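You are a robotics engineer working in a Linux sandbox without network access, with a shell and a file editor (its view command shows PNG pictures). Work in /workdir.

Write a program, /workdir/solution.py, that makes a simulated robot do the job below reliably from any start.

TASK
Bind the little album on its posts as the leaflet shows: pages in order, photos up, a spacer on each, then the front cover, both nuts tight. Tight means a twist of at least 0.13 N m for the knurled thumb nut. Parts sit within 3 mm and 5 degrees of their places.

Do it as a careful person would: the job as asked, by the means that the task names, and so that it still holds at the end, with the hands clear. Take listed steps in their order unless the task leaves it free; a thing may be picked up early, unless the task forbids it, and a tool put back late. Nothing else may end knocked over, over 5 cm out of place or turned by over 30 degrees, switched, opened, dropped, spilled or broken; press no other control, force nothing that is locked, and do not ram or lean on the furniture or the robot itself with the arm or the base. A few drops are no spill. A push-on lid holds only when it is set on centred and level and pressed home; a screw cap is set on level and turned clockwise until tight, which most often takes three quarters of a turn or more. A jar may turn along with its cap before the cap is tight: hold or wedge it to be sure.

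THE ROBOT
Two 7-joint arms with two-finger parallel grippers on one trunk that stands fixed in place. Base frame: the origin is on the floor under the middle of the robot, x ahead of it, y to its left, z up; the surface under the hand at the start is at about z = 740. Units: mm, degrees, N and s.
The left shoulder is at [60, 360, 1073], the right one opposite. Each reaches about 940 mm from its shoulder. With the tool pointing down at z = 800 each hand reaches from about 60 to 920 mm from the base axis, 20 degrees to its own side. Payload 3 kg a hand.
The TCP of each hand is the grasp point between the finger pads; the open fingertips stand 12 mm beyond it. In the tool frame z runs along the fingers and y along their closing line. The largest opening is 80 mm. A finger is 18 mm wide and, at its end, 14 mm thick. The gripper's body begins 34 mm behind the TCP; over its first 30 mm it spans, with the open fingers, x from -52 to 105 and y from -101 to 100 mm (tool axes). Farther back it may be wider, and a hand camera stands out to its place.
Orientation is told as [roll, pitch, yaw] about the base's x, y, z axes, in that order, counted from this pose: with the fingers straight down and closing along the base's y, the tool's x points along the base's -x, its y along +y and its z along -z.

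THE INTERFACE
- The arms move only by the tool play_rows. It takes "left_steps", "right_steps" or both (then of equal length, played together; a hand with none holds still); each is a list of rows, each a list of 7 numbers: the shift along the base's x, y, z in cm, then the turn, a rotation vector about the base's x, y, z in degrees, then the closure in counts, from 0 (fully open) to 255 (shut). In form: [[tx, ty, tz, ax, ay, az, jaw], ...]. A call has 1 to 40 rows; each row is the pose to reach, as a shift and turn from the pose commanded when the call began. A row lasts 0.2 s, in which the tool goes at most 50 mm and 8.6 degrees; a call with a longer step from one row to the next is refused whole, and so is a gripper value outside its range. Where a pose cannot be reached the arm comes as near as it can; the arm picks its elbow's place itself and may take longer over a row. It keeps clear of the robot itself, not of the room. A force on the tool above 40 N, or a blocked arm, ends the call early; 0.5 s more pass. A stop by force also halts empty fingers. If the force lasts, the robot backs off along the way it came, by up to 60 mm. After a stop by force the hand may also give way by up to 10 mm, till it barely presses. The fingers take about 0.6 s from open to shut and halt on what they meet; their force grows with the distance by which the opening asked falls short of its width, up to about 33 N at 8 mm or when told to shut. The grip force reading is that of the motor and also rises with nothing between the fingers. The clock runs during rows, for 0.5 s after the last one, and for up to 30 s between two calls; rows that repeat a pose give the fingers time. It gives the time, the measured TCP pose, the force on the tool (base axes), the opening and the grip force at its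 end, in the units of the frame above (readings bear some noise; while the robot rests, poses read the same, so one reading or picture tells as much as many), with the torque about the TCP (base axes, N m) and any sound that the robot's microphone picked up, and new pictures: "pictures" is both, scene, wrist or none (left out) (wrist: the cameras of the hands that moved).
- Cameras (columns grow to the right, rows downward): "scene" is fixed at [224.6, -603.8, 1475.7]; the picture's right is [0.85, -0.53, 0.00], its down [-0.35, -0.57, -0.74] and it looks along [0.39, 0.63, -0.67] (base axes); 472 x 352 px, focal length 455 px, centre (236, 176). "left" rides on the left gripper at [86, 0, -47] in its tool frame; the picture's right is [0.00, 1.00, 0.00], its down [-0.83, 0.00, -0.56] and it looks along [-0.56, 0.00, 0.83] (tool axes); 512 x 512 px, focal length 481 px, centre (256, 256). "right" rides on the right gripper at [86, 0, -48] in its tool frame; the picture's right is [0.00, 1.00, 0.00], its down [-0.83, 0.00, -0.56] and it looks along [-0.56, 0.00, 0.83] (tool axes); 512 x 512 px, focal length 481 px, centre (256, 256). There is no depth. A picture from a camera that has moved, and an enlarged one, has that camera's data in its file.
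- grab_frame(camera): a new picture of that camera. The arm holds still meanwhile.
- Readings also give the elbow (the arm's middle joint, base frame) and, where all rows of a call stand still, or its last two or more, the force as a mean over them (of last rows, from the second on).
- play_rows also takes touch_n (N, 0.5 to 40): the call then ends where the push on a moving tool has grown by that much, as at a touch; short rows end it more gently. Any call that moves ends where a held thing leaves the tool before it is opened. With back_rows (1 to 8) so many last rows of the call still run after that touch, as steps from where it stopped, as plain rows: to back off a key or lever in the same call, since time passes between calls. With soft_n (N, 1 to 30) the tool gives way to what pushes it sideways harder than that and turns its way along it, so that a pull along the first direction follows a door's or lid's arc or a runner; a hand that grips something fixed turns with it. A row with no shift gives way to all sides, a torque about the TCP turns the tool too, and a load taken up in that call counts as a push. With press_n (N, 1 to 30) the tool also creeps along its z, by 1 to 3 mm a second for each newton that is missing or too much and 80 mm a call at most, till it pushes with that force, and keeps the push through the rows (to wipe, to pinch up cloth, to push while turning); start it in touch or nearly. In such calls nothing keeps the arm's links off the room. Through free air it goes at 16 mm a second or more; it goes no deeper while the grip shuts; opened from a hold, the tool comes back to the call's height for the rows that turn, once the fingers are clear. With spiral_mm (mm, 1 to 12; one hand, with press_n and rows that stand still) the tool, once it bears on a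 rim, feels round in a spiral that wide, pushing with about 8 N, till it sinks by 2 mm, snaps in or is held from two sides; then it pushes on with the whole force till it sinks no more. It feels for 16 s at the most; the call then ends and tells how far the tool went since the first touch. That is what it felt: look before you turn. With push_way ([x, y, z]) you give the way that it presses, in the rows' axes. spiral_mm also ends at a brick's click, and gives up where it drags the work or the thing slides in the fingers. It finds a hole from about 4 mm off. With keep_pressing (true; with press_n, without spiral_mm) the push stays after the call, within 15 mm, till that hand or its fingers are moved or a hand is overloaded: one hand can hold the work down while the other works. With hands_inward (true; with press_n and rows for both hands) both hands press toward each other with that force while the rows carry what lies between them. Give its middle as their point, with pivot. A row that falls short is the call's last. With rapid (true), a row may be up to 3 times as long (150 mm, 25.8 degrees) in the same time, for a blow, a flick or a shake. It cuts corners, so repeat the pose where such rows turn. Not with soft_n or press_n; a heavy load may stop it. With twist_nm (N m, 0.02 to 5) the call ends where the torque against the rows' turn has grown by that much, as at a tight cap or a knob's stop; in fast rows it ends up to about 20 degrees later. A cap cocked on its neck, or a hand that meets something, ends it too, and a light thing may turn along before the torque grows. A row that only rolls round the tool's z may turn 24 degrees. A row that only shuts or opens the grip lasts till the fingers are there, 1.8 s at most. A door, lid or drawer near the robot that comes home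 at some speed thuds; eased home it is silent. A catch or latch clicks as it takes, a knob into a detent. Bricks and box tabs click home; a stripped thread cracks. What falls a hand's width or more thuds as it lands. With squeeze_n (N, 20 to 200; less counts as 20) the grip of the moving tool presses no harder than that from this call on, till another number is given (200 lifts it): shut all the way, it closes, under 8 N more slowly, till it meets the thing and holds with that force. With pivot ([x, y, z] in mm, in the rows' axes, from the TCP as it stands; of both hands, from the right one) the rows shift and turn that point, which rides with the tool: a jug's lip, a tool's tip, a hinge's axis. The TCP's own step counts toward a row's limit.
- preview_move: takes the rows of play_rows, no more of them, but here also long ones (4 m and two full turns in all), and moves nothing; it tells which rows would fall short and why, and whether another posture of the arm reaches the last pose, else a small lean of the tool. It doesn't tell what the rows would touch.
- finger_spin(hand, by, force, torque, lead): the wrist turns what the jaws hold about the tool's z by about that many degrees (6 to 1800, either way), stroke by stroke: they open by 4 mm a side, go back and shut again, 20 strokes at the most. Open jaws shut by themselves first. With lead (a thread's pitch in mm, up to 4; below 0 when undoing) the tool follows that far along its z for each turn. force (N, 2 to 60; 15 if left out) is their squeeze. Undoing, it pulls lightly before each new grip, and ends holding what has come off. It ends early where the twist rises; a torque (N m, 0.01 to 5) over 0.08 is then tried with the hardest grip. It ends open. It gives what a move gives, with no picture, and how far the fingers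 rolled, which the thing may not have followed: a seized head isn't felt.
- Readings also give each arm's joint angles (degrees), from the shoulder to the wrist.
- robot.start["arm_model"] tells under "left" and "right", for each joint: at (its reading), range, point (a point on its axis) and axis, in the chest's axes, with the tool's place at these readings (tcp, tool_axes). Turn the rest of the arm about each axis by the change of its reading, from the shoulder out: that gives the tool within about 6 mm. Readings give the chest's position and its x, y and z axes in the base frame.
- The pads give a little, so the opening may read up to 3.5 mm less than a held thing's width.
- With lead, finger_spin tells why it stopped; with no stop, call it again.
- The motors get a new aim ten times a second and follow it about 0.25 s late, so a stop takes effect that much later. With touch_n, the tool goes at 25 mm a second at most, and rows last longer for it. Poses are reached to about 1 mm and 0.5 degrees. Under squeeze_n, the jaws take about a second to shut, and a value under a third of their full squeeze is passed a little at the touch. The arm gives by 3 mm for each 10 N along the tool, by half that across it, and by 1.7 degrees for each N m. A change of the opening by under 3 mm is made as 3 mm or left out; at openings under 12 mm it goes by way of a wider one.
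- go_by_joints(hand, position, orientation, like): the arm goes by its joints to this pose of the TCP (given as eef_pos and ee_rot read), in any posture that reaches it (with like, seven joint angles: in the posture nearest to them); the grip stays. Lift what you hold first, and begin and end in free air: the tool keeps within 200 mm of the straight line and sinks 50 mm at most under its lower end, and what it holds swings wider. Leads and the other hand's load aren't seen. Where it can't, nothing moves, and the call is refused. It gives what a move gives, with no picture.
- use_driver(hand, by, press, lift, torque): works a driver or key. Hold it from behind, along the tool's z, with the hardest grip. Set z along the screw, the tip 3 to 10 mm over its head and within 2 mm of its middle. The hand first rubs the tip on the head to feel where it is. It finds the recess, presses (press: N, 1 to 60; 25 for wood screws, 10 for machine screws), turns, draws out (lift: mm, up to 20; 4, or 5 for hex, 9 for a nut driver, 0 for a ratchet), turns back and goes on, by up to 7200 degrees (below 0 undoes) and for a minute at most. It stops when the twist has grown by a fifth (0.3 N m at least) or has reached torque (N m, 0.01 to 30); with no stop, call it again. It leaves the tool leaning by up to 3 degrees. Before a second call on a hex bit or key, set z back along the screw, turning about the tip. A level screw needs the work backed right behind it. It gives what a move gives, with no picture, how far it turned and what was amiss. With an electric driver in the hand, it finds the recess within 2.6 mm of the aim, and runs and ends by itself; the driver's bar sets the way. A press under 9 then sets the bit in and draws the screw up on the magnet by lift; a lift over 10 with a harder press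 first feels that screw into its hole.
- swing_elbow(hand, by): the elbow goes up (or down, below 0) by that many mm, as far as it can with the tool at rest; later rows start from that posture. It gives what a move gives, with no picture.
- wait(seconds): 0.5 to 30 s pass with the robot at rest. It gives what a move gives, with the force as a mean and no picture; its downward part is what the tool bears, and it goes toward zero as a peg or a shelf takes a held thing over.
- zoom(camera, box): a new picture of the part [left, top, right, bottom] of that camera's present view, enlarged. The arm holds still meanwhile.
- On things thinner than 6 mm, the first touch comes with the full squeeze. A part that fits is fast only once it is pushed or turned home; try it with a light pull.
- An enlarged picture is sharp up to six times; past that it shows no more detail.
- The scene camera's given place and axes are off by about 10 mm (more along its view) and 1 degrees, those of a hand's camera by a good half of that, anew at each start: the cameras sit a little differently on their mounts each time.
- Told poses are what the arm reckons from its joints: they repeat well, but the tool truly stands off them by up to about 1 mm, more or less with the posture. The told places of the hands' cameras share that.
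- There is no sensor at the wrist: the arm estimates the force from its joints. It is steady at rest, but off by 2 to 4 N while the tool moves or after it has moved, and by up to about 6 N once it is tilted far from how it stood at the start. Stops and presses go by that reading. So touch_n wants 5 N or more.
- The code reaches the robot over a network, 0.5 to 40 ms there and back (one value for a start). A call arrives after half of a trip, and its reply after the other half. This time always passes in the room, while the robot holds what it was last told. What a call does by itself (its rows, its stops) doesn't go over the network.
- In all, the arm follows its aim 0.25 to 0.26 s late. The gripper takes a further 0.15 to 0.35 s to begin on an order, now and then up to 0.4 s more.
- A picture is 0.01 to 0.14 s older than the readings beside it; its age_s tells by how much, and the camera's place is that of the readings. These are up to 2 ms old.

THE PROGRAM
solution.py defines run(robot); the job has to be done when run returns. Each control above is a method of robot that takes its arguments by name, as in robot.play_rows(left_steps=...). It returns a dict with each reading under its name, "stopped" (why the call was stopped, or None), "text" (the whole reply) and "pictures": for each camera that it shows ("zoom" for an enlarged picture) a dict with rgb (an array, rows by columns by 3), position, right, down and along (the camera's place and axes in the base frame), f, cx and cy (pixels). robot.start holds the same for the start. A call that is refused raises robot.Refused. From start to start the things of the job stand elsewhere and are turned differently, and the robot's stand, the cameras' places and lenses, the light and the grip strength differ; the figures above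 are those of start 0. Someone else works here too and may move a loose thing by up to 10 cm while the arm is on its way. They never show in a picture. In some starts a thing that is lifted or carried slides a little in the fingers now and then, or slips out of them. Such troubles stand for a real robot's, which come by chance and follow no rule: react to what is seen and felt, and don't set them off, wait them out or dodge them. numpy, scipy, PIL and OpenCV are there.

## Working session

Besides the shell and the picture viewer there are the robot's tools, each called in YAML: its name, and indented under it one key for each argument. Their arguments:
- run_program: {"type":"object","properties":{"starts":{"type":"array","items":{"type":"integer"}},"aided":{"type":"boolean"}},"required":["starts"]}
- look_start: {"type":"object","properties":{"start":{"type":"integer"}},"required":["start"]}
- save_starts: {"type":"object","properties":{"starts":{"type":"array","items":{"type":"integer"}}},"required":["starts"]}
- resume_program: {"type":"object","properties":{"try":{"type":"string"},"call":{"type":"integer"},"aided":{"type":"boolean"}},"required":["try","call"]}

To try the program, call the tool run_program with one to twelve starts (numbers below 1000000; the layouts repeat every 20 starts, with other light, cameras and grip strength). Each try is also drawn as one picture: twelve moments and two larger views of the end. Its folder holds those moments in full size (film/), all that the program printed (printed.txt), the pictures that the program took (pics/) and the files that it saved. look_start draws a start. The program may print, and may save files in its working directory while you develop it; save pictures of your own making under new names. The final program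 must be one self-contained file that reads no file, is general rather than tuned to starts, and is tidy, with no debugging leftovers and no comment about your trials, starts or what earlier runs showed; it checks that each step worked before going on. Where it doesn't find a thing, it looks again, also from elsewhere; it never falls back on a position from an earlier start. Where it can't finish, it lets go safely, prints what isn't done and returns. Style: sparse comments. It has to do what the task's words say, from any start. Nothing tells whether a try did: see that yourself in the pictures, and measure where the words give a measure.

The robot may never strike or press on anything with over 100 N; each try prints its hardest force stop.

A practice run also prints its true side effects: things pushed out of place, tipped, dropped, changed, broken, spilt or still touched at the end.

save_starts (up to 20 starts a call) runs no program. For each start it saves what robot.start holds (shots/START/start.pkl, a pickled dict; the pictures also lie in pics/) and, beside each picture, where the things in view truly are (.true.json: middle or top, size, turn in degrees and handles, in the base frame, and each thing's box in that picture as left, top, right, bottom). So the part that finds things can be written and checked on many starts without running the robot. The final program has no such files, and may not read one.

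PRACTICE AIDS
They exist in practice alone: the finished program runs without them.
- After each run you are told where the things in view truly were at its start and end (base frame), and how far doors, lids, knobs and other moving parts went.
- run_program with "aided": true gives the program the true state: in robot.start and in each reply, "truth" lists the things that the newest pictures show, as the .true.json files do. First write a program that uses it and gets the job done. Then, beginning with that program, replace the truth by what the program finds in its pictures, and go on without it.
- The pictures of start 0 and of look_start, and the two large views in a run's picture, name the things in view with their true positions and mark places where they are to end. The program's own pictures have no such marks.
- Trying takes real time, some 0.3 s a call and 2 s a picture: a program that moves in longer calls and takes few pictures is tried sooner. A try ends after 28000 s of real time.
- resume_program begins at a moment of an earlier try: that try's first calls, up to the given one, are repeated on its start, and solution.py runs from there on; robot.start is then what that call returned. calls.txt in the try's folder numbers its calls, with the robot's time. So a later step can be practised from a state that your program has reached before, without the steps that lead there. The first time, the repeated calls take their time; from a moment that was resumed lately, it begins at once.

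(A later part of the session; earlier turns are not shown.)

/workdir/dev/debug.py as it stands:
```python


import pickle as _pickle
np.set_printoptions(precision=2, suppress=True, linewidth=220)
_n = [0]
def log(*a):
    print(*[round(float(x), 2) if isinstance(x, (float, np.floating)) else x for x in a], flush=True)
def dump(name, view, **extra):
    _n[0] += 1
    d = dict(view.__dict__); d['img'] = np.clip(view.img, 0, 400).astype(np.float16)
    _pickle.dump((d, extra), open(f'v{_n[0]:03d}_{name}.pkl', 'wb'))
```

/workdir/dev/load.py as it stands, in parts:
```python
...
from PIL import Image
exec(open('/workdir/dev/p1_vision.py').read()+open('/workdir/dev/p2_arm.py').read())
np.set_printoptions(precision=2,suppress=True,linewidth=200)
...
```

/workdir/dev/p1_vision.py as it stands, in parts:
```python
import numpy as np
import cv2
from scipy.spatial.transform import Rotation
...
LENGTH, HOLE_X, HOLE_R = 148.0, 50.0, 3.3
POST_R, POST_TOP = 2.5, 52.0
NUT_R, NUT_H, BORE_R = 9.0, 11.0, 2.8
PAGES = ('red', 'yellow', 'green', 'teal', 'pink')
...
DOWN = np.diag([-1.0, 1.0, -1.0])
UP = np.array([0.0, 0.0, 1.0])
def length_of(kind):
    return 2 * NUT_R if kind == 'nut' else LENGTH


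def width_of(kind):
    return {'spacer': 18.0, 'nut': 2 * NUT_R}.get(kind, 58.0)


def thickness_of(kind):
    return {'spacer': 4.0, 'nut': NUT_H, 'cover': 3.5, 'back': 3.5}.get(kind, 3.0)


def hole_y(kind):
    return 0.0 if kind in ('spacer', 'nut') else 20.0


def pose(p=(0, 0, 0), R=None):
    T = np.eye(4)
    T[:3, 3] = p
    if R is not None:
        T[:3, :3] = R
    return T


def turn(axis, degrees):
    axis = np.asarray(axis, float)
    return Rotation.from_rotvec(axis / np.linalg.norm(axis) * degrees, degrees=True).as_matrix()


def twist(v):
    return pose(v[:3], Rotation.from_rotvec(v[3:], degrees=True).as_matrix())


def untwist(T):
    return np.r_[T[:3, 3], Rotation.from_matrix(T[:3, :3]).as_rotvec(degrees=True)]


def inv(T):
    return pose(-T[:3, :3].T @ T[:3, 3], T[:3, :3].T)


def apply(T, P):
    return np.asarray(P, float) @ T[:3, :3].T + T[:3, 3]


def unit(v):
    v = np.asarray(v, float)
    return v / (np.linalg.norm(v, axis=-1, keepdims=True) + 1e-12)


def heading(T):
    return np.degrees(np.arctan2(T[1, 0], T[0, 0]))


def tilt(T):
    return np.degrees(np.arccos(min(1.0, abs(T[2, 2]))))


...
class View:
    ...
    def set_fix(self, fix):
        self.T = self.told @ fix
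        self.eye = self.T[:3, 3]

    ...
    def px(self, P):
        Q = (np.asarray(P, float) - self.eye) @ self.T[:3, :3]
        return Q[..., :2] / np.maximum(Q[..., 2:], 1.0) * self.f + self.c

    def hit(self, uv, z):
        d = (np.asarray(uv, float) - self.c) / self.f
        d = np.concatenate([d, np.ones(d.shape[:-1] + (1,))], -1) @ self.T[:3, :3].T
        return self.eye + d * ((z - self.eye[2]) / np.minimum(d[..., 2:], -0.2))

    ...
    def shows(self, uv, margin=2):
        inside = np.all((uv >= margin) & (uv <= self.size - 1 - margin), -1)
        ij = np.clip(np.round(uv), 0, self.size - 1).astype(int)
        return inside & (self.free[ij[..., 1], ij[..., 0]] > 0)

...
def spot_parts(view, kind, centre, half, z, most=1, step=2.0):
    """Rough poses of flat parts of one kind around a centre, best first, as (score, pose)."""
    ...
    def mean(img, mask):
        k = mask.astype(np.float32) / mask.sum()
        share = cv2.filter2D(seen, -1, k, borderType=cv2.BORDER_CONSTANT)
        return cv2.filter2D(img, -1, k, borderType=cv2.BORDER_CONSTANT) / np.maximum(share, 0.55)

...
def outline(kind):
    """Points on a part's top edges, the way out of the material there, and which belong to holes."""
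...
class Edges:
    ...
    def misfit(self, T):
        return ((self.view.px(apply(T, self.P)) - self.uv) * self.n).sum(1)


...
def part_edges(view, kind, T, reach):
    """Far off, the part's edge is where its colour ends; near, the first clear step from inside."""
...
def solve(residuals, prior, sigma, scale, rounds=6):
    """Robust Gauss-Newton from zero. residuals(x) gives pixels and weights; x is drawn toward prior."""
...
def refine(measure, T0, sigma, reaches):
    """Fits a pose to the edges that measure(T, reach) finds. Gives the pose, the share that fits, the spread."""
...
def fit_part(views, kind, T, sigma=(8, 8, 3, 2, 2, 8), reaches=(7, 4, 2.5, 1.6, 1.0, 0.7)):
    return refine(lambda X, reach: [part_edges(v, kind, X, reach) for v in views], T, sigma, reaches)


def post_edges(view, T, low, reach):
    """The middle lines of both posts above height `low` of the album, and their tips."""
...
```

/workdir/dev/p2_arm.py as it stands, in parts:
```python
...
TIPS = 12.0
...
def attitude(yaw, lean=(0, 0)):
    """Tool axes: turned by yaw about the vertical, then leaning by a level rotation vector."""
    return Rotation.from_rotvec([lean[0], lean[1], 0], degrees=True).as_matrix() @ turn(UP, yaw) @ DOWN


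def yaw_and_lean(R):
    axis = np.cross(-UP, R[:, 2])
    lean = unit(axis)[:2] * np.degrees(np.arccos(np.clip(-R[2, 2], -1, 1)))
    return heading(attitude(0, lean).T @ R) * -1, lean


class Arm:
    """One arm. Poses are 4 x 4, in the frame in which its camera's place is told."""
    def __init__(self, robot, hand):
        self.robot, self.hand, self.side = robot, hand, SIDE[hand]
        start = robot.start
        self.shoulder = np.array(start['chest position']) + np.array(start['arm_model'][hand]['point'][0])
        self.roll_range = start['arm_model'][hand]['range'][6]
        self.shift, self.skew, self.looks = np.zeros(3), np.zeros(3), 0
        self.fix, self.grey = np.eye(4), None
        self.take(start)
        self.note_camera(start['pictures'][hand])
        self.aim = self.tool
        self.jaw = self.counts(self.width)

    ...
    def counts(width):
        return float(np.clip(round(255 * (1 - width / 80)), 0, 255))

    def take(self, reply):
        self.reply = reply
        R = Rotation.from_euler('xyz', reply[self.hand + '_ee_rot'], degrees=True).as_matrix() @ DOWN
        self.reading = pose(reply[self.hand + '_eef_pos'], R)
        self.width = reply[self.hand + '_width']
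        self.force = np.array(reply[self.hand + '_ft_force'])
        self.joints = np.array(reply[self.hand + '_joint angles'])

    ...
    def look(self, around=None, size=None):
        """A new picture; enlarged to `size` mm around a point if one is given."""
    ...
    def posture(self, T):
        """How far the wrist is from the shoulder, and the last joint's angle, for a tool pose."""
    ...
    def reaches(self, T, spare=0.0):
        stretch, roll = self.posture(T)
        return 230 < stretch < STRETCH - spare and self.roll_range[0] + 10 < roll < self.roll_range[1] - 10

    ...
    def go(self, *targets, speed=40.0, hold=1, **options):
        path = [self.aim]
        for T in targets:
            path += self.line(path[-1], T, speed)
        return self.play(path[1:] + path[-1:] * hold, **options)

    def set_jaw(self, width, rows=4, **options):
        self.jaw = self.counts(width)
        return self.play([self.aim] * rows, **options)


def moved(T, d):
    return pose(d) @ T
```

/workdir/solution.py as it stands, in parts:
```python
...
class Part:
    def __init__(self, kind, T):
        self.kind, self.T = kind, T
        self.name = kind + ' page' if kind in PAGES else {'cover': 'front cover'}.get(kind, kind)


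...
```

View /tmp/m.png

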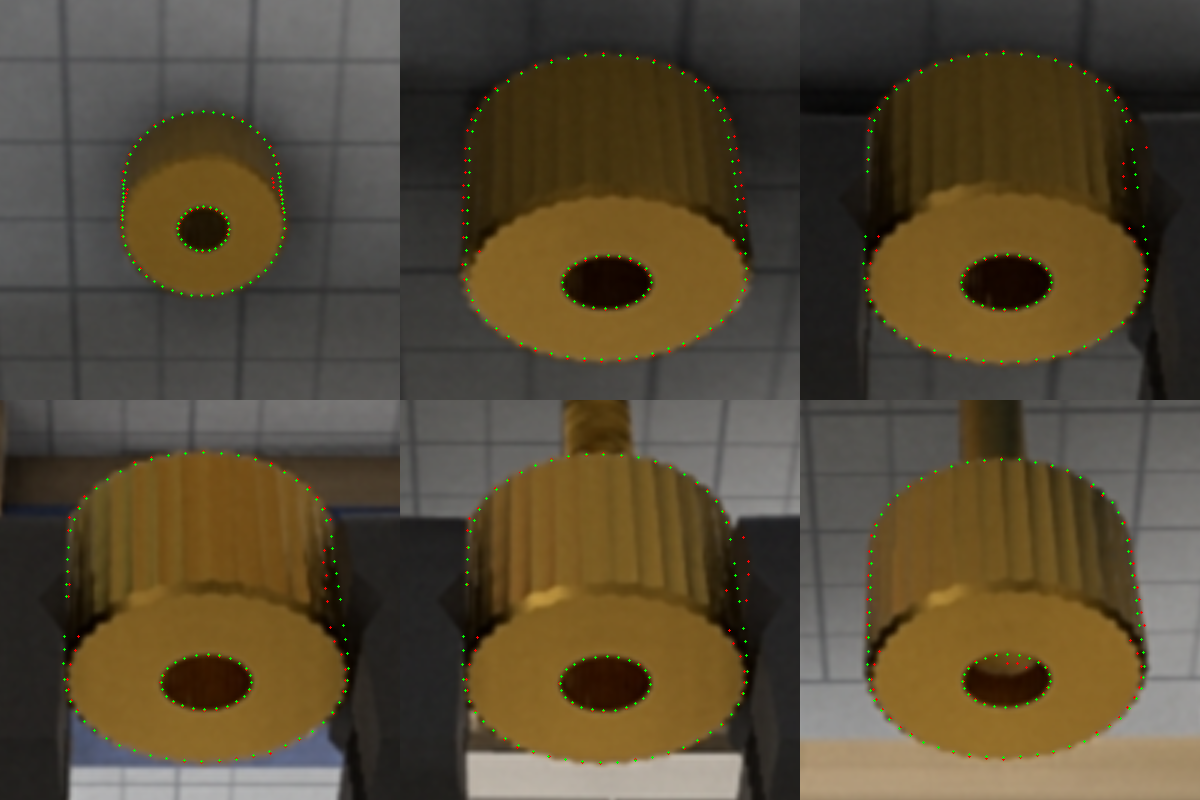

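```bash
cd /workdir; cat > dev/p3_job.py <<'E'


BOARD_Z, REST_HIGH, JIG_HIGH = 754.0, 10.0, 12.0
PHOTO, PITCH, TIGHT = 4.0, 0.8, 0.2
COUNTS = {**dict.fromkeys(PAGES + ('cover', 'back'), 1), 'spacer': 5, 'nut': 2}
NAMES = {'cover': 'front cover', 'back': 'back cover', 'spacer': 'spacer', 'nut': 'nut'}


class Trouble(Exception):
    pass


class Part:
    def __init__(self, kind, T):
        self.kind, self.T = kind, T


def name_of(kind):
    return NAMES.get(kind, kind + ' page')


def level(T, z=None):
    return pose([T[0, 3], T[1, 3], T[2, 3] if z is None else z], turn(UP, heading(T)))


def slab(T, x, y, z, step=4.0):
    """Points all over a rectangle of a frame."""
    gx, gy = (np.linspace(a, b, int((b - a) / step) + 2) for a, b in (x, y))
    return apply(T, np.stack(np.meshgrid(gx, gy, [z]), -1).reshape(-1, 3))


def shape_of(part):
    a, b = length_of(part.kind) / 2, width_of(part.kind) / 2
    top = thickness_of(part.kind) + PHOTO * (part.kind in PAGES)
    return np.r_[slab(part.T, (-a, a), (-b, b), top), slab(part.T, (-a, a), (-b, b), 0)]


def room_under(tool, narrow, wide, points, floor):
    """How far the hand could sink before it meets points or floor, the jaws anywhere between two widths."""
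    Q = apply(inv(tool), points)
    a, b = narrow / 2, wide / 2
    boxes = [(-52, 105, -101, 101, -34)]
    for half, y0, y1, z in ((9, a, b + 14, TIPS), (13, a + 2, b + 32, -8)):
        boxes += [(-half, half, y0, y1, z), (-half, half, -y1, -y0, z)]
    room = np.inf
    for x0, x1, y0, y1, z in boxes:
        under = (Q[:, 0] > x0 - 2) & (Q[:, 0] < x1 + 2) & (Q[:, 1] > y0 - 2) & (Q[:, 1] < y1 + 2)
        corners = apply(tool, [(x, y, z) for x in (x0, x1) for y in (y0, y1)])
        room = min(room, Q[under, 2].min(initial=np.inf) - z, corners[:, 2].min() - floor)
    return room


def grip_pose(kind, along, spin, lean, cant, under):
    """The tool in a part's frame. It leans about its closing line and cants about the part's length."""
    R = turn([1, 0, 0], cant) @ turn(UP, spin) @ turn([0, 1, 0], lean) @ DOWN
    t = thickness_of(kind)
    return pose(np.array([along, 0, t / 2]) - (TIPS - under - t / 2) * R[:, 2], R)


@functools.cache
def grips_for(kind):
    """All ways to hold a part, the plainest first, as (cost, tool in the part's frame, cant)."""
    if kind == 'nut':
        options = [(0, spin, lean, 0, under, 0.4 * (-under - 3)) for spin in range(0, 360, 15)
                   for lean in (0, 8, -8, 16, -16) for under in (-3, -5)]
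    else:
        alongs = (0, 17, -17, 54, -54) if kind == 'spacer' else (0, 15, -15, 30, -30, 45, -45, 58, -58)
        options = [(along, spin, lean, cant, under, {5: 0, 3: 1, -0.6: 6}[under]) for along in alongs for spin in (0, 180)
                   for lean in (0, 6, -6, 12, -12, 18, -18, 26, -26) for cant in (0, 2.5, -2.5, 5, -5) for under in (5, 3, -0.6)
                   if under - width_of(kind) / 2 * np.sin(np.radians(abs(cant))) > -0.7]
    grips = []
    for along, spin, lean, cant, under, cost in options:
        G = grip_pose(kind, along, spin, lean, cant, under)
        in_view = LENGTH / 2 - along * G[0, 0]
        grips.append((cost + 0.03 * abs(along) + 0.12 * abs(lean) + 0.5 * abs(cant) + 0.08 * max(0, 55 - in_view), G))
    return sorted(grips, key=lambda grip: grip[0])


class Job:
    def __init__(self, robot):
        self.robot = robot
        self.arms = [Arm(robot, hand) for hand in ('right', 'left')]
        self.parts, self.rests = [], []
        self.album, self.height = None, thickness_of('back')
        self.active = None

    # Moving

    def move(self, arm, *targets, **options):
        stop = arm.go(*targets, **options)
        if stop:
            raise Trouble(f'the {arm.hand} arm stopped: {stop[:110]}')

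    def travel(self, arm, T, **options):
        """Goes to a pose over the top of everything on the board, with the other arm out of the way."""
        if self.active is not arm:
            for other in self.arms:
                if other is not arm:
                    self.park(other)
            self.active = arm
        self.cross(arm, T, **options)

    def cross(self, arm, T, **options):
        high = arm.floor + 95
        way = [moved(X, (high - X[2, 3]) * UP) for X in (arm.aim, T) if X[2, 3] < high]
        self.move(arm, *way, T, **options)

    def park(self, arm):
        T = pose([430, 470 * arm.side, 1060], attitude(0))
        if np.abs(arm.aim - T).max() > 0.1:
            self.cross(arm, T)

    def home_in(self, arm, target, holes, close):
        """Comes down to a pose, and again with a corrected aim while the holes (tool frame) are off."""
        aim = target
        for _ in range(5):
            self.move(arm, moved(aim, 6 * UP), speed=10, hold=0)
            self.move(arm, aim, speed=3)
            miss = np.linalg.norm((apply(arm.tool, holes) - apply(target, holes))[:, :2], axis=1).max()
            if miss < close:
                break
            aim = aim @ twist(0.5 * untwist(inv(arm.tool) @ target))
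        log('  home', _, miss)

    # Looking

    def overview(self, arm, y):
        self.travel(arm, pose([520, y, 1130], attitude(0, (0, 12))))
        view = arm.look()
        dump('over', view)
        if arm.grey is None:
            arm.grey = view.grey
        return view

    def sightings(self, view, kinds, centre, half, floor):
        found = []
        for kind in kinds:
            z = floor + (0 if kind == 'nut' else REST_HIGH)
            for score, T in spot_parts(view, kind, centre, half, z, COUNTS[kind] + 1, 2.0 if kind == 'nut' else 3.0):
                if kind == 'nut':
                    T, fit, _ = fit_part([view], kind, T, (6, 6, 1, 0.1, 0.1, 0.1), (5, 3, 1.5, 1.0))
                else:
                    T, fit, _ = fit_part([view], kind, T, (8, 8, 5, 2, 2, 8), (7, 4, 2.5, 1.6, 1.0))
                if score > 0.55 and fit > 0.6:
                    found.append((score + fit, Part(kind, T)))
        return found

    def note(self, sightings):
        """Takes the best sightings as parts, as long as their place is free and their kind is short."""
        for _, part in sorted(sightings, key=lambda s: (s[1].kind == 'nut', -s[0])):
            taken = False
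            for other in self.parts:
                x, y, _ = np.abs(apply(inv(other.T), part.T[:3, 3]))
                taken |= x < length_of(other.kind) / 2 + 5 and y < width_of(other.kind) / 2 + 5
            if not taken and sum(other.kind == part.kind for other in self.parts) < COUNTS[part.kind]:
                self.parts.append(part)

    def survey(self):
        right, left = self.arms
        found = []
        for arm, y in ((left, 200), (right, -360), (right, -80)):
            view = self.overview(arm, y)
            found += self.sightings(view, COUNTS, view.hit(view.c + [0, -30], BOARD_Z), 270, BOARD_Z)
        self.note(found)
        log('parts', [(p.kind, *p.T[:2, 3].round().astype(int).tolist()) for p in self.parts])
        back = [part for part in self.parts if part.kind == 'back']
        if not back:
            raise Trouble('the back cover is not in sight')
        self.parts.remove(back[0])
        self.album = level(back[0].T, BOARD_Z + JIG_HIGH)

    def read_leaflet(self, arm):
        x, y = self.album[:2, 3]
        self.travel(arm, pose([x - 60, y, 1120], attitude(0, (0, -20))))
        view = arm.look()
        dump('leaflet', view, album=self.album)
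        return list(PAGES)

    def calibrate(self, arm):
        """Finds how the camera sits on the hand, and the board's height, by looking at the parts from several sides."""
        pages = [part for part in self.parts if width_of(part.kind) > 30]
        x, y = min(pages, key=lambda part: np.linalg.norm(part.T[:2, 3] - [620, 250 * arm.side])).T[:2, 3]
        own = -90 * arm.side
        views = []
        for yaw, back, high, pitch in ((0, -55, 170, 25), (0, -5, 140, 0), (-0.7 * own, 10, 135, 0), (own, 15, 135, 0)):
            self.travel(arm, pose([x, y, arm.floor + high] + attitude(yaw)[:, 0] * back, attitude(yaw, (0, pitch))), hold=2)
            views.append(arm.look())
        seen = []
        for view in views:
            for part in self.parts:
                if part.kind != 'nut' and view.shows(view.px(apply(part.T, outline(part.kind)[0]))).mean() > 0.45:
                    T, fit, _ = fit_part([view], part.kind, part.T, (12, 12, 8, 1.5, 1.5, 3), (16, 9, 5, 2.5, 1.6, 1.0, 0.7))
                    if fit > 0.75:
                        seen.append((part, part_edges(view, part.kind, T, 0.7)))
        parts = list({part: 0 for part, _ in seen})

        def place(part, x):
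            i = 6 + 4 * parts.index(part)
            return pose(part.T[:3, 3] + x[i:i + 3], turn(UP, heading(part.T) + x[i + 3]))

        def residuals(x):
            for view in views:
                view.set_fix(twist(x[:6]))
            return np.concatenate([e.misfit(place(part, x)) for part, e in seen]), np.concatenate([e.w for _, e in seen])

        sigma = np.r_[8, 8, 8, 1, 1, 1, [20, 20, 20, 5] * len(parts)]
        x0 = solve(residuals, np.zeros(len(sigma)), sigma, 30, 4)[0]
        x, spread = solve(lambda v: residuals(x0 + v), -x0, sigma, 1.2)
        x = x + x0
        r = residuals(x)[0]
        arm.fix = twist(x[:6])
        arm.floor = np.median([place(part, x)[2, 3] for part in parts]) - REST_HIGH
        log('calib', arm.hand, x[:6], spread[:3], np.median(np.abs(r)), len(seen), arm.floor)

    def find_posts(self, arm):
        """Measures the album by its posts, as this arm sees it."""
        views = []
        for yaw, offset in ((0, (-45, 0)), (-90 * arm.side, (-25, -10 * arm.side))):
            self.travel(arm, pose(self.album[:3, 3] + [*offset, 110], attitude(yaw)), hold=2)
            views.append(arm.look())
            dump('posts', views[-1])
        T = level(self.album, arm.floor + JIG_HIGH)
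        if self.height < 5:
            T = fit_part(views, 'back', T, (12, 12, 0.1, 0.01, 0.01, 3), (14, 7, 4, 2.5))[0]
        fits = [refine(lambda X, reach: [post_edges(v, X, self.height, reach) for v in views], T @ pose(R=turn(UP, flip)),
                       (3, 3, 0.01, 0.01, 0.01, 2), (3, 1.6, 1.0, 0.7)) for flip in (0, 180)]
        T, fit, spread = max(fits, key=lambda f: f[1])
        log('album', arm.hand, T[:3, 3], heading(T), fit, spread[:2])
        if fit < 0.4:
            raise Trouble('the posts are not in sight')
        self.album = arm.album = T

    def locate(self, arm, part, reaches):
        """Looks at a part from where the arm is, and says whether it lies about where it was."""
        view = arm.look()
        dump('loc_' + part.kind, view, T=part.T)
        if part.kind == 'nut':
            T, fit, _ = fit_part([view], 'nut', level(part.T, arm.floor), (8, 8, 0.1, 0.1, 0.1, 0.1), reaches)
        else:
            T, fit, _ = fit_part([view], part.kind, part.T, (8, 8, 5, 2, 2, 8), reaches)
        log('  loc', part.kind, T[:3, 3], heading(T), tilt(T), fit)
        if fit > 0.55:
            part.T = level(T) if tilt(T) < 3 else T
        return fit > 0.55

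    def in_hand(self, arm, kind, H):
        """The pose of the held part in the tool's frame."""
        if abs(arm.width + 1.0 - width_of(kind)) > 3.0:
            raise Trouble(f'the {name_of(kind)} is not in the fingers')
        view = arm.look()
        dump('held_' + kind, view, H=H)
        T0 = view.tool @ H
        if kind == 'nut':
            T, fit, _ = fit_part([view], kind, T0, (2, 2, 0.7, 3, 3, 0.1), (4, 2.5, 1.5, 1.0))
        else:
            T, fit, _ = fit_part([view], kind, T0, (6, 1, 3, 0.7, 6, 0.6))
        log('  held', untwist(inv(T0) @ T), fit, arm.width)
        if fit < 0.4:
            raise Trouble(f'the {name_of(kind)} is not seen well in the fingers')
        return inv(view.tool) @ T

    # Planning

    def obstacles(self, arm, skip=None):
        A = arm.album
        points = [slab(A, (-83, 83), (-38, 38), 4), slab(A, (-74, 74), (-29, 29), self.height)]
        points += [slab(A, (x - 3, x + 3), (17, 23), POST_TOP) for x in (-HOLE_X, HOLE_X)]
        points += [shape_of(part) for part in self.parts if part is not skip]
        for rest in self.rests:
            y = 13 if rest.kind == 'spacer' else 21
            points += [slab(rest.T, (x - 4, x + 4), (-y, y), 0) for x in (-35, 35)]
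        return np.concatenate(points)

    def seats(self, arm, kind, post=None):
        """The poses in which a part may end on the stack."""
        if kind == 'nut':
            return [arm.album @ pose([post, hole_y('back'), POST_TOP - 5], turn(UP, a)) for a in range(0, 360, 30)]
        return [arm.album @ pose([0, hole_y('back') - hole_y(kind), self.height], turn(UP, a))
                for a in ((0, 180) if kind == 'spacer' else (0,))]

    @staticmethod
    def strain(arm, T):
        """How awkward a tool pose is; infinite out of reach."""
        if not arm.reaches(T):
            return np.inf
        stretch, roll = arm.posture(T)
        return 0.004 * max(0, -T[1, 3] * arm.side) + 0.004 * abs(roll - 45) + 0.01 * max(0, stretch - 680)

    def best_seat(self, arm, seats, G):
        return min(((self.strain(arm, T @ G), i) for i, T in enumerate(seats)))

    def plan(self, part, post=None, bound=np.inf, direct=True):
        """The best (cost, arm, grip) that takes a part, and if direct also brings it to the album."""
        best = (bound, None, None)
        wide = width_of(part.kind) + 12
        for arm in self.arms:
            points = self.obstacles(arm, part)
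            points = points[np.linalg.norm(points - part.T[:3, 3], axis=1) < 230]
            seats = self.seats(arm, part.kind, post)
            for cost, G in grips_for(part.kind):
                if cost >= best[0]:
                    break
                cost += self.strain(arm, part.T @ G)
                if cost < best[0] and direct:
                    cost += self.best_seat(arm, seats, G)[0]
                if cost < best[0] and room_under(part.T @ G, width_of(part.kind) + 4, wide, points, arm.floor) > 0.5:
                    best = (cost, arm, G)
        return best

    def relay_place(self, arm, part, G):
        """A free pair of rests that this arm reaches, from where the part can be brought to the album."""
        best = (np.inf, None)
        for rest in self.rests:
            free = all(np.linalg.norm(other.T[:2, 3] - rest.T[:2, 3]) > 45 for other in self.parts)
            if free and width_of(rest.kind) >= width_of(part.kind):
                for flip in (0, 180):
                    T = rest.T @ pose(R=turn(UP, flip))
                    cost = self.strain(arm, T @ G)
                    if cost < best[0] and room_under(T @ G, width_of(part.kind) + 4, width_of(part.kind) + 10,
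                                                     self.obstacles(arm, part), arm.floor) > 0.3:
                        cost += self.plan(Part(part.kind, T), bound=best[0] - cost)[0]
                        if cost < best[0]:
                            best = (cost, T)
        return best[1]

    # Handling

    def pick(self, arm, part, G):
        """Takes a part up. Gives its pose in the tool's frame."""
        kind, planned = part.kind, part.T
        arm.jaw = arm.counts(width_of(kind) + 12)
        self.travel(arm, moved(part.T @ G, 80 * UP))
        if not self.locate(arm, part, (12, 7, 4, 2.5, 1.6, 1.0)):
            raise Trouble(f'the {name_of(kind)} is not where it was')
        if not arm.reaches(part.T @ G, -4) or np.linalg.norm(part.T[:3, 3] - planned[:3, 3]) > 6:
            return None
        self.move(arm, moved(part.T @ G, 20 * UP))
        if not self.locate(arm, part, (5, 2.5, 1.6, 1.0, 0.7)):
            raise Trouble(f'the {name_of(kind)} is not where it was')
        self.move(arm, part.T @ G, speed=6, touch_n=8)
        arm.set_jaw(0, 5)
        H = self.in_hand(arm, kind, inv(arm.tool) @ part.T)
        self.move(arm, moved(arm.aim, 12 * UP), speed=6, hold=0)
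        return H

    def let_go(self, arm, kind):
        arm.set_jaw(width_of(kind) + 10)
        self.move(arm, moved(arm.aim, 15 * UP), moved(arm.aim, 75 * UP), speed=25)

    def carry(self, arm, T, H):
        """Brings a held part to a pose, passing over the posts."""
        high = arm.album[2, 3] + POST_TOP + 14
        here = arm.aim @ H
        way = [moved(X, max(0, high - X[2, 3]) * UP) @ inv(H) for X in (here, T)]
        self.move(arm, *way, T @ inv(H), speed=30)

    def set_down(self, arm, part, H, T):
        self.carry(arm, moved(T, 15 * UP), H)
        H = self.in_hand(arm, part.kind, H)
        arm.go(moved(T, 0.5 * UP) @ inv(H), speed=4, touch_n=6)
        part.T = T
        self.let_go(arm, part.kind)

    def thread(self, arm, part, H):
        """Lowers a held page, spacer or cover over both posts and lets it go just above the stack."""
        kind = part.kind
        seats = self.seats(arm, kind)
        seat = seats[self.best_seat(arm, seats, inv(H))[1]]
        tips = moved(seat, (POST_TOP - self.height) * UP)
        holes = [(x, hole_y(kind), 0) for x in (-HOLE_X, HOLE_X)]
        self.carry(arm, moved(tips, 14 * UP), H)
        for attempt in range(4):
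            H = self.in_hand(arm, kind, H)
            self.home_in(arm, moved(tips, 2.5 * UP) @ inv(H), apply(H, holes), 0.45)
            end = seat @ inv(H)
            under = arm.album[2, 3] + self.height + PHOTO * (kind == 'spacer')
            posts = apply(arm.album, [(x, hole_y('back'), POST_TOP) for x in (-HOLE_X, HOLE_X)])
            drop = max(0, 1.0 - room_under(end, width_of(kind), width_of(kind) + 10, posts, under))
            way = POST_TOP + 2.5 - self.height - drop
            start = arm.aim
            stop = arm.go(moved(start, -min(way, 10) * UP), speed=2.5, touch_n=6)
            before, H = H, self.in_hand(arm, kind, H)
            slid = np.abs(apply(H, holes) - apply(before, holes)).max()
            log('  enter', stop and stop[:60], slid, drop, arm.force)
            if not stop and slid < 2:
                stop = way > 10 and arm.go(moved(start, -way * UP), speed=5, touch_n=7)
                left = (arm.tool @ H)[2, 3] - seat[2, 3]
                log('  down', stop and stop[:60], left, arm.force)
                if left < drop + 4:
                    break
            self.move(arm, moved(start, 10 * UP), speed=8)
        else:
            raise Trouble(f'the {name_of(kind)} does not go on the posts')
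        self.let_go(arm, kind)
        view = arm.look()
        dump('seat_' + kind, view, T=seat)
        T, fit, _ = fit_part([view], kind, seat, (2, 2, 3, 2, 2, 2), (4, 2.5, 1.6, 1.0, 0.7))
        log('  seat', untwist(inv(seat) @ T), fit)
        if fit < 0.4:
            raise Trouble(f'the {name_of(kind)} is not seen on the posts')

    def set_nut(self, arm, H, post):
        seats = self.seats(arm, 'nut', post)
        seat = seats[self.best_seat(arm, seats, inv(H))[1]]
        tip = moved(seat, 5 * UP)
        self.carry(arm, moved(tip, 14 * UP), H)
        for attempt in range(4):
            H = self.in_hand(arm, 'nut', H)
            self.home_in(arm, moved(tip, 2.5 * UP) @ inv(H), H[None, :3, 3], 0.3)
            start = arm.aim
            stop = arm.go(moved(start, -10 * UP), speed=1.5, touch_n=6)
            depth = tip[2, 3] - (arm.tool @ H)[2, 3]
            log('  nut on', stop and stop[:60], depth, arm.force)
            if depth > 3:
                break
            self.move(arm, moved(start, 10 * UP), speed=8)
        else:
            raise Trouble('the nut does not go on its post')
        arm.set_jaw(2 * NUT_R + 12)
        return seat

    def nut_on_post(self, arm, T):
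        view = arm.look()
        dump('nutpost', view, T=T)
        T, fit, _ = fit_part([view], 'nut', T, (0.5, 0.5, 4, 0.5, 0.5, 0.1), (5, 3, 1.5, 1.0))
        log('  nut at', apply(inv(arm.album), T[:3, 3]), fit)
        if fit < 0.5:
            raise Trouble('the nut is not on its post')
        return level(T)

    def tighten(self, arm, T):
        for _ in range(8):
            T = self.nut_on_post(arm, T)
            ray = unit((T[:3, 3] - arm.shoulder) * [1, 1, 0])
            yaw = yaw_and_lean(arm.aim[:3, :3])[0]
            for lean in np.arange(0, 12, 0.5):
                R = attitude(yaw, lean * np.cross(ray, UP)[:2])
                grip = pose(T[:3, 3] + 6.5 * UP - 9.5 * R[:, 2], R)
                if arm.reaches(grip):
                    break
            arm.jaw = arm.counts(2 * NUT_R + 12)
            self.move(arm, grip, speed=5)
            reply = self.robot.finger_spin(hand=arm.hand, by=900, force=15, torque=TIGHT, lead=PITCH)
            arm.take(reply)
            arm.aim, arm.jaw = arm.tool, arm.counts(arm.width)
            log('  spin', lean, reply['stopped'], '|', reply['text'][:260].replace('\n', ' '), {k: v for k, v in reply.items() if 'fingers' in k or 'strokes' in k or 'twist' in k})
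            if reply.get('fingers rolled', 900) < 880:
                break
        T = self.nut_on_post(arm, T)
        self.let_go(arm, 'nut')

    def fetch(self, kind, post=None):
        """Picks a part of this kind so that it can go to the album, by way of the other arm if need be."""
        for _ in range(6):
            parts = [part for part in self.parts if part.kind == kind]
            if not parts:
                raise Trouble(f'no {name_of(kind)} is in sight')
            (cost, arm, G), part = min(((self.plan(part, post), part) for part in parts), key=lambda p: p[0][0])
            place = None
            if arm is None:
                (cost, arm, G), part = min(((self.plan(part, direct=False), part) for part in parts), key=lambda p: p[0][0])
                place = None if arm is None else self.relay_place(arm, part, G)
                if place is None:
                    raise Trouble(f'the {name_of(kind)} is out of reach')
            log(kind, arm.hand, 'relay' if place is not None else '', cost, G[:3, 3], G[:3, 2], 't', arm.reply['t'])
            H = self.pick(arm, part, G)
            if H is None:
                continue
            if place is None:
                return arm, part, H
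            self.set_down(arm, part, H, place)
        raise Trouble(f'the {name_of(kind)} could not be picked up')

    def bind(self):
        self.survey()
        right, left = self.arms
        pages = self.read_leaflet(right)
        for arm in (left, right):
            self.calibrate(arm)
            self.find_posts(arm)
        self.rests = [Part(part.kind, level(part.T, BOARD_Z + REST_HIGH)) for part in self.parts if part.kind != 'nut']
        for kind in [kind for page in pages for kind in (page, 'spacer')] + ['cover']:
            arm, part, H = self.fetch(kind)
            self.thread(arm, part, H)
            self.parts.remove(part)
            self.height += thickness_of(kind)
        for post in (-HOLE_X, HOLE_X):
            arm, part, H = self.fetch('nut', post)
            T = self.set_nut(arm, H, post)
            self.parts.remove(part)
            self.tighten(arm, T)


def run(robot):
    job = Job(robot)
    try:
        job.bind()
        print('The album is bound.')
    except Trouble as trouble:
        print('Not done:', trouble)
    for arm in job.arms:
        job.park(arm)
E
python3 - <<'E'
s=open('/workdir/dev/p1_vision.py').read()
s=s.replace("import numpy as np\n","import functools\n\nimport numpy as np\n",1)
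open('/workdir/dev/p1_vision.py','w').write(s)
s=open('/workdir/dev/p2_arm.py').read()
s=s.replace("        self.fix, self.grey = np.eye(4), None\n","        self.fix, self.grey = np.eye(4), None\n        self.floor, self.album = BOARD_Z, None\n")
open('/workdir/dev/p2_arm.py','w').write(s)
E
cat > dev/build.sh <<'E'
#!/bin/bash
cd /workdir
cat dev/p1_vision.py dev/debug.py dev/p2_arm.py dev/p3_job.py $1 > solution.py && python3 -m py_compile solution.py
E
chmod +x dev/build.sh; dev/build.sh; python3 --version
```

```text
Python 3.13.15
```

run_program:
  starts: [2,3,10]

```text
start 2: the program ran to its end; ended at 97 s after 46 calls; force stops 0; side effects: pa red is still touched; picture: runs/008_start2/film.png
truly, at the start (base frame, mm): red album page middle [595.0, -280.0, 767.0], turned -90.0 degrees; spacer strip middle [655.0, 255.0, 766.0], turned 0.0 degrees; yellow album page middle [485.0, 140.0, 767.0], turned -90.0 degrees; spacer strip middle [655.0, 310.0, 766.0], turned 0.0 degrees; green album page middle [705.0, 140.0, 767.0], turned -90.0 degrees; spacer strip middle [655.0, -395.0, 766.0], turned 0.0 degrees; teal album page middle [485.0, -280.0, 767.0], turned -90.0 degrees; spacer strip middle [655.0, -450.0, 766.0], turned 0.0 degrees; pink album page middle [595.0, 140.0, 767.0], turned -90.0 degrees; spacer strip middle [465.0, -70.0, 766.0], turned -90.0 degrees; front cover middle [705.0, -280.0, 766.0], turned -90.0 degrees; knurled thumb nut middle [546.0, -25.0, 759.0], turned 76.0 degrees; knurled thumb nut middle [530.0, -105.0, 759.0], turned -90.0 degrees; back cover middle [635.0, -70.0, 792.0], turned -90.0 degrees; album leaflet middle [894.0, -70.0, 873.0], turned -90.0 degrees; grey project board middle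 [595.0, -70.0, 755.0], turned -90.0 degrees
truly, at the end (base frame, mm): red album page middle [430.0, -470.0, 1055.0], turned -179.0 degrees; spacer strip middle [655.0, 255.0, 766.0], turned 0.0 degrees; yellow album page middle [485.0, 140.0, 767.0], turned -90.0 degrees; spacer strip middle [655.0, 310.0, 766.0], turned 0.0 degrees; green album page middle [705.0, 140.0, 767.0], turned -90.0 degrees; spacer strip middle [655.0, -395.0, 766.0], turned 0.0 degrees; teal album page middle [485.0, -280.0, 767.0], turned -90.0 degrees; spacer strip middle [655.0, -450.0, 766.0], turned 0.0 degrees; pink album page middle [595.0, 140.0, 767.0], turned -90.0 degrees; spacer strip middle [465.0, -70.0, 766.0], turned -90.0 degrees; front cover middle [705.0, -280.0, 766.0], turned -90.0 degrees; knurled thumb nut middle [546.0, -25.0, 759.0], turned 76.0 degrees; knurled thumb nut middle [530.0, -105.0, 759.0], turned -90.0 degrees; red twine middle [712.0, 412.0, 745.0]
parts [('red', 586, -275), ('cover', 698, -277), ('spacer', 648, -446), ('spacer', 647, -391), ('pink', 593, 134), ('spacer', 653, 249), ('spacer', 457, -65), ('teal', 476, -275), ('back', 626, -66), ('green', 698, 144), ('spacer', 653, 304), ('yellow', 483, 135), ('nut', 543, -32), ('nut', 522, -100)]
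calib left [ 5.6  -0.08  1.25 -0.21 -0.07 -0.22] [0.42 0.61 0.32] 0.22 11 752.97
album left [635.02 -70.5  764.9 ] -89.95 0.86 [0.09 0.12]
calib right [-5.04  7.14  0.94 -0.21 -0.03 -0.07] [0.43 0.61 0.32] 0.18 11 755.34
album right [636.   -70.91 767.13] -90.11 0.89 [0.09 0.13]
red right  0.94 [0. 0. 7.] [ 0.  0. -1.] t 84.3
  loc red [ 595.83 -281.11  764.95] -90.21 0.42 1.0
red right  0.94 [0. 0. 7.] [ 0.  0. -1.] t 86.8
  loc red [ 596.08 -281.14  764.73] -90.21 0.34 1.0
  loc red [ 595.94 -280.98  764.99] -90.22 0.67 0.94
  held [0. 0. 0. 0. 0. 0.] 0.0 57.4
Not done: the red page is not seen well in the fingers

start 3: the program ran to its end; ended at 472 s after 372 calls; force stops 0; side effects: pa spacer1 is still touched; picture: runs/008_start3/film.png
truly, at the start (base frame, mm): red album page middle [545.0, -280.0, 767.0], turned -90.0 degrees; spacer strip middle [605.0, 255.0, 766.0], turned 0.0 degrees; yellow album page middle [435.0, 140.0, 767.0], turned -90.0 degrees; spacer strip middle [605.0, 310.0, 766.0], turned 0.0 degrees; green album page middle [655.0, 140.0, 767.0], turned -90.0 degrees; spacer strip middle [605.0, -395.0, 766.0], turned 0.0 degrees; teal album page middle [435.0, -280.0, 767.0], turned -90.0 degrees; spacer strip middle [605.0, -450.0, 766.0], turned 0.0 degrees; pink album page middle [545.0, 140.0, 767.0], turned -90.0 degrees; spacer strip middle [415.0, -70.0, 766.0], turned -90.0 degrees; front cover middle [655.0, -280.0, 766.0], turned -90.0 degrees; knurled thumb nut middle [469.0, -25.0, 759.0], turned -79.0 degrees; knurled thumb nut middle [480.0, -105.0, 759.0], turned -90.0 degrees; red twine middle [662.0, 412.0, 745.0]; back cover middle [585.0, -70.0, 792.0], turned -90.0 degrees; grey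 project board middle [545.0, -70.0, 755.0], turned -90.0 degrees
truly, at the end (base frame, mm): red album page middle [585.0, -70.0, 773.0], turned -90.0 degrees; yellow album page middle [586.0, -71.0, 780.0], turned -90.0 degrees; spacer strip middle [422.0, 471.0, 1053.0], turned 0.0 degrees; green album page middle [586.0, -71.0, 787.0], turned -89.0 degrees; spacer strip middle [606.0, -70.0, 775.0], turned 90.0 degrees; teal album page middle [585.0, -70.0, 794.0], turned -90.0 degrees; pink album page middle [586.0, -71.0, 801.0], turned -90.0 degrees; front cover middle [655.0, -280.0, 766.0], turned -90.0 degrees; knurled thumb nut middle [469.0, -25.0, 759.0], turned -79.0 degrees; knurled thumb nut middle [480.0, -105.0, 759.0], turned -90.0 degrees; red twine middle [662.0, 412.0, 745.0]
] 0.91
pink left  1.11 [0. 0. 7.] [ 0.  0. -1.] t 302.8
  loc pink [545.58 139.87 764.71] -89.92 0.27 0.92
pink left  1.1 [0. 0. 7.] [ 0.  0. -1.] t 372.2
  loc pink [545.96 140.47 764.42] -89.8 0.43 0.92
  loc pink [545.92 140.24 765.12] -89.91 0.31 0.98
  held [-0.31  0.29  0.79  0.28 -0.07  0.03] 0.79 56.9
  held [-1.11 -0.71  0.94  0.04  0.12 -0.24] 0.84 56.9
  home 2 0.34
  held [ 0.07 -0.06  0.22 -0.2  -0.31 -0.1 ] 0.75 56.9
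  enter None 0.42 8.27 [ 0.5 -0.5  0.5]
  down stopped in row 2 (left hand): the force on the tool changed  12.78 [-1.   0.4  0.1]
  held [-0.13 -0.1  -0.13 -0.12  0.36 -0.05] 0.8 56.9
  home 3 0.29
  held [ 0.1   0.02  0.34 -0.14 -0.48 -0.03] 0.75 56.9
  enter None 0.7 8.1 [0.5 0.9 1. ]
  down stopped in row 2 (left hand): the force on the tool changed  12.53 [-0.5  0.8  1.2]
  held [ 0.07 -0.01  0.21 -0.02 -0.28 -0.06] 0.84 56.9
  home 0 0.32
  held [-0.03 -0.01  0.01 -0.11  0.06  0.02] 0.75 56.9
  enter None 0.09 8.89 [-0.6  2.1  2.1]
  down stopped in row 2 (left hand): the force on the tool changed  12.95 [-1.   2.2  1.8]
  held [-0.18 -0.05 -0.26 -0.08  0.57  0.06] 0.81 56.9
  home 0 0.24
  held [ 0.13  0.01  0.33 -0.01 -0.51 -0.06] 0.77 56.9
  enter None 0.77 8.68 [-0.9  1.4  2.8]
  down stopped in row 2 (left hand): the force on the tool changed  12.23 [-1.7  1.9  1.5]
  seat [ 1.03  0.66  0.39  0.92 -0.31  0.06] 0.78
spacer left  0.83 [0. 0. 7.] [ 0.  0. -1.] t 421.6
  loc spacer [617.59 310.48 765.55] 0.08 1.12 0.58
  loc spacer [611.77 310.75 765.16] 0.13 0.43 0.71
  held [-0.3  -0.04 -0.21  0.   -0.09 -0.1 ] 0.53 17.0
  held [ 0.01  0.08  0.1  -0.02 -0.04  0.03] 0.56 17.0
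  home 2 0.24
  held [-0.04 -0.02 -0.06 -0.01  0.06 -0.  ] 0.53 17.0
  enter stopped in row 4 (left hand): the force on the tool changed  0.12 9.11 [0.5 0.3 1.2]
  held [-0.1   0.05 -0.08 -0.    0.09  0.05] 0.53 17.0
  home 2 0.38
  held [ 0.11 -0.06  0.18 -0.01 -0.21 -0.06] 0.55 17.0
  enter stopped in row 4 (left hand): the force on the tool changed  0.37 8.95 [0.2 1.7 1.8]
  held [ 0.03  0.04 -0.03  0.    0.04  0.03] 0.55 17.0
  home 1 0.43
  held [-0.03 -0.04  0.1   0.01 -0.11 -0.03] 0.56 17.0
  enter stopped in row 4 (left hand): the force on the tool changed  0.19 9.12 [1.1 2.  2.5]
  held [ 0.05  0.05 -0.06  0.02  0.07  0.04] 0.56 17.0
  home 2 0.38
  held [-0.13 -0.05  0.02 -0.   -0.01 -0.04] 0.55 17.0
  enter stopped in row 4 (left hand): the force on the tool changed  0.13 9.17 [-0.4  2.3  2.6]
Not done: the spacer does not go on the posts

start 10: the program ran to its end; ended at 107 s after 53 calls; force stops 0; side effects: pa red is still touched; picture: runs/008_start10/film.png
truly, at the start (base frame, mm): red album page middle [645.0, -330.0, 767.0], turned -90.0 degrees; spacer strip middle [705.0, 205.0, 766.0], turned 0.0 degrees; yellow album page middle [535.0, 90.0, 767.0], turned -90.0 degrees; spacer strip middle [705.0, 260.0, 766.0], turned 0.0 degrees; green album page middle [755.0, 90.0, 767.0], turned -90.0 degrees; spacer strip middle [705.0, -445.0, 766.0], turned 0.0 degrees; teal album page middle [535.0, -330.0, 767.0], turned -90.0 degrees; spacer strip middle [705.0, -500.0, 766.0], turned 0.0 degrees; pink album page middle [645.0, 90.0, 767.0], turned -90.0 degrees; spacer strip middle [515.0, -120.0, 766.0], turned -90.0 degrees; front cover middle [755.0, -330.0, 766.0], turned -90.0 degrees; knurled thumb nut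 middle [598.0, -91.0, 759.0], turned 132.0 degrees; knurled thumb nut middle [580.0, -155.0, 759.0], turned -90.0 degrees; back cover middle [685.0, -120.0, 792.0], turned -90.0 degrees; grey project board middle [645.0, -120.0, 755.0], turned -90.0 degrees
truly, at the end (base frame, mm): red album page middle [431.0, -470.0, 1057.0], turned -180.0 degrees; spacer strip middle [705.0, 205.0, 766.0], turned 0.0 degrees; spacer strip middle [705.0, 260.0, 766.0], turned 0.0 degrees; green album page middle [755.0, 90.0, 767.0], turned -90.0 degrees; spacer strip middle [705.0, -445.0, 766.0], turned 0.0 degrees; teal album page middle [535.0, -330.0, 767.0], turned -90.0 degrees; spacer strip middle [705.0, -500.0, 766.0], turned 0.0 degrees; front cover middle [755.0, -330.0, 766.0], turned -90.0 degrees; knurled thumb nut middle [598.0, -91.0, 759.0], turned 132.0 degrees; knurled thumb nut middle [580.0, -155.0, 759.0], turned -90.0 degrees
parts [('red', 640, -332), ('spacer', 700, -501), ('cover', 749, -331), ('spacer', 511, -122), ('spacer', 700, -447), ('back', 680, -122), ('spacer', 700, 206), ('teal', 530, -332), ('pink', 640, 87), ('yellow', 530, 87), ('green', 750, 88), ('spacer', 701, 263), ('nut', 575, -157), ('nut', 593, -93)]
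calib left [ 0.73  3.32 15.99 -0.03  0.06 -1.22] [0.38 0.53 0.29] 0.15 11 753.66
album left [ 684.13 -118.9   765.68] -89.55 0.99 [0.25 0.23]
calib right [ 3.79  1.83  0.31 -0.15 -0.11 -0.06] [0.41 0.59 0.32] 0.18 11 753.29
album right [ 684.3  -119.94  765.15] -89.79 0.83 [0.09 0.12]
red right  0.99 [0. 0. 7.] [ 0.  0. -1.] t 85.9
  loc red [ 644.02 -330.07  763.25] -89.86 0.2 0.91
  loc red [ 643.77 -329.82  763.51] -89.86 0.14 1.0
  held [ 0.14 -0.65  0.22 -0.48  0.01 -0.06] 0.88 57.1
  held [ 0.45 -0.33 -0.18  0.19 -0.1   0.08] 0.76 56.9
  home 1 0.41
  held [0. 0. 0. 0. 0. 0.] 0.0 56.9
Not done: the red page is not seen well in the fingers
```

```bash
cd /workdir; cat > dev/debug.py <<'E'


import pickle as _pickle
np.set_printoptions(precision=2, suppress=True, linewidth=260, legacy='1.25')
_n = [0]
def log(*a):
    with open('log.txt', 'a') as f:
        print(*[round(float(x), 2) if isinstance(x, (float, np.floating)) else x for x in a], file=f)
def dump(name, view, **extra):
    _n[0] += 1
    d = dict(view.__dict__); d['img'] = np.clip(view.img, 0, 400).astype(np.float16)
    _pickle.dump((d, extra), open(f'v{_n[0]:03d}_{name}.pkl', 'wb'))
    with open('log.txt', 'a') as f:
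        f.write(f'[{_n[0]}]')
E
df -h /workdir | tail -1; du -sh runs/008_start3; ls runs/008_start2/*.pkl | tail -3;  ls runs/008_start10/*.pkl | tail -3; ls runs/008_start3/*.pkl | tail -14 | tr '\n' ' '; sed -n 4,200p runs/008_start3/printed.txt | cut -c1-110 | grep -v "held\|home" | head -70
```

```text
/dev/vda        252G  1.8G   80G   3% /
205M	runs/008_start3
runs/008_start2/v010_loc_red.pkl
runs/008_start2/v011_loc_red.pkl
runs/008_start2/v012_held_red.pkl
runs/008_start10/v011_held_red.pkl
runs/008_start10/v012_held_red.pkl
runs/008_start10/v013_held_red.pkl
runs/008_start3/v081_held_pink.pkl runs/008_start3/v082_held_pink.pkl runs/008_start3/v083_seat_pink.pkl runs/008_start3/v084_loc_spacer.pkl runs/008_start3/v085_loc_spacer.pkl runs/008_start3/v086_held_spacer.pkl runs/008_start3/v087_held_spacer.pkl runs/008_start3/v088_held_spacer.pkl runs/008_start3/v089_held_spacer.pkl runs/008_start3/v090_held_spacer.pkl runs/008_start3/v091_held_spacer.pkl runs/008_start3/v092_held_spacer.pkl runs/008_start3/v093_held_spacer.pkl runs/008_start3/v094_held_spacer.pkl calib right [ 0.17 -4.01 -7.   -0.33 -0.34  0.34] [0.58 0.69 0.39] 0.21 6 754.53
album right [584.78 -70.18 766.27] -89.74 0.79 [0.1  0.12]
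red right  1.39 [15.  0.  7.] [ 0.  0. -1.] t 84.9
  loc red [ 544.29 -280.21  764.09] -89.83 0.4 0.89
  loc red [ 544.33 -279.84  764.26] -89.82 0.29 1.0
  enter None 0.15 8.55 [-0.8 -1.4  0.5]
  down None 8.53 [-1.   0.4 -0.8]
  seat [ 0.48 -0.95  0.24  0.46 -0.08  0.21] 0.79
spacer right  0.62 [0. 0. 7.] [ 0.  0. -1.] t 109.4
  loc spacer [ 604.13 -395.13  764.67] 0.12 0.14 0.92
  loc spacer [ 604.26 -395.31  764.6 ] 0.16 0.19 0.96
  enter None 1.33 10.16 [-0.5 -1.4 -0.8]
  down None 11.44 [-1.1 -1.6 -1.1]
  seat [-0.11 -0.21  0.88 -0.1   0.04  0.01] 0.88
yellow left  1.08 [0. 0. 7.] [ 0.  0. -1.] t 63.1
  loc yellow [435.81 139.99 765.06] -89.93 0.6 0.92
yellow left  1.08 [0. 0. 7.] [ 0.  0. -1.] t 148.5
  loc yellow [435.84 140.   764.93] -89.95 0.43 0.89
  loc yellow [435.94 140.34 765.  ] -89.9 0.29 1.0
  enter stopped in row 4 (left hand): the force on the tool changed  0.37 7.62 [1.  1.5 1.1]
  enter None 0.09 8.87 [-1.2  1.2  1.9]
  down stopped in row 3 (left hand): the force on the tool changed  33.17 [-0.8  1.2  1.4]
  enter None 0.14 9.46 [-0.5  1.1 -0.4]
  down None 9.35 [-0.6  0.9  0.3]
  seat [ 1.3   0.71  1.02  0.43 -0.32  0.15] 0.82
spacer right  0.65 [0. 0. 7.] [ 0.  0. -1.] t 144.9
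  loc spacer [ 604.27 -449.86  765.  ] 0.15 0.39 0.91
spacer right  0.65 [0. 0. 7.] [ 0.  0. -1.] t 198.8
  loc spacer [ 603.81 -450.44  765.39] 0.18 0.33 0.84
  loc spacer [ 604.42 -450.24  764.78] 0.15 0.4 0.96
  enter None 0.17 9.8 [ 0.  -0.5 -0.6]
  down None 9.5 [ 0.9 -2.1 -0.3]
  seat [-0.93  0.3   1.6  -0.03  0.57  0.18] 0.72
green left  1.13 [0. 0. 7.] [ 0.  0. -1.] t 196.1
  loc green [655.54 140.35 764.97] -89.89 0.51 0.85
green left  1.12 [0. 0. 7.] [ 0.  0. -1.] t 230.2
  loc green [656.06 140.3  765.15] -89.97 0.21 0.91
  loc green [655.41 141.12 764.89] -89.94 0.32 0.91
  enter None 0.29 6.59 [-0.5  2.8  1.2]
  down stopped in row 4 (left hand): the force on the tool changed  26.49 [-0.9  2.1  1. ]
  enter stopped in row 7 (left hand): the force on the tool changed  0.11 8.24 [1.4 1.4 0.4]
  enter None 0.15 8.71 [-0.7  1.6  1.9]
  down None 8.73 [-0.5  2.9  1. ]
  seat [ 1.39  0.81  0.75 -0.87 -0.49  0.58] 0.8
spacer left  0.8 [0. 0. 7.] [ 0.  0. -1.] t 274.6
  loc spacer [616.7  255.59 765.15] 0.1 1.03 0.58
  loc spacer [610.31 255.85 764.91] 0.15 0.38 0.68
  enter None 0.59 9.27 [-0.2  1.2  0.8]
  down None 9.13 [-0.6  0.6  2. ]
  seat [ 0.29 -0.17  1.07 -0.03 -0.24 -0.03] 0.84
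teal right  0.92 [0. 0. 7.] [ 0.  0. -1.] t 226.6
  loc teal [ 434.6  -280.41  764.27] -89.87 0.11 0.89
teal right  0.92 [0. 0. 7.] [ 0.  0. -1.] t 306.5
  loc teal [ 434.64 -280.53  764.47] -89.83 0.13 0.91
  loc teal [ 434.1  -280.41  764.39] -89.87 0.36 0.96
  enter None 0.45 2.37 [-0.3 -2.   0.2]
  down None 2.93 [ 2.  -1.6 -0.9]
  seat [ 0.78 -0.2  -0.02  1.24 -0.09  0.06] 0.83
spacer right  0.81 [0. 0. 7.] [ 0.  0. -1.] t 328.9
  loc spacer [414.59 -70.39 764.54] 90.11 0.12 0.9
  loc spacer [414.22 -70.47 764.29] 90.14 0.22 0.91
  enter None 2.43 10.47 [-0.4 -0.5  0.1]
  enter None 0.89 10.6 [ 1.5 -2.1 -0.8]
  down None 10.77 [ 0.8 -1.1 -0.3]
  seat [-0.73 -0.02  0.46 -0.    0.25 -0.06] 0.91
pink left  1.11 [0. 0. 7.] [ 0.  0. -1.] t 302.8
  loc pink [545.58 139.87 764.71] -89.92 0.27 0.92
pink left  1.1 [0. 0. 7.] [ 0.  0. -1.] t 372.2
  loc pink [545.96 140.47 764.42] -89.8 0.43 0.92
  loc pink [545.92 140.24 765.12] -89.91 0.31 0.98
```

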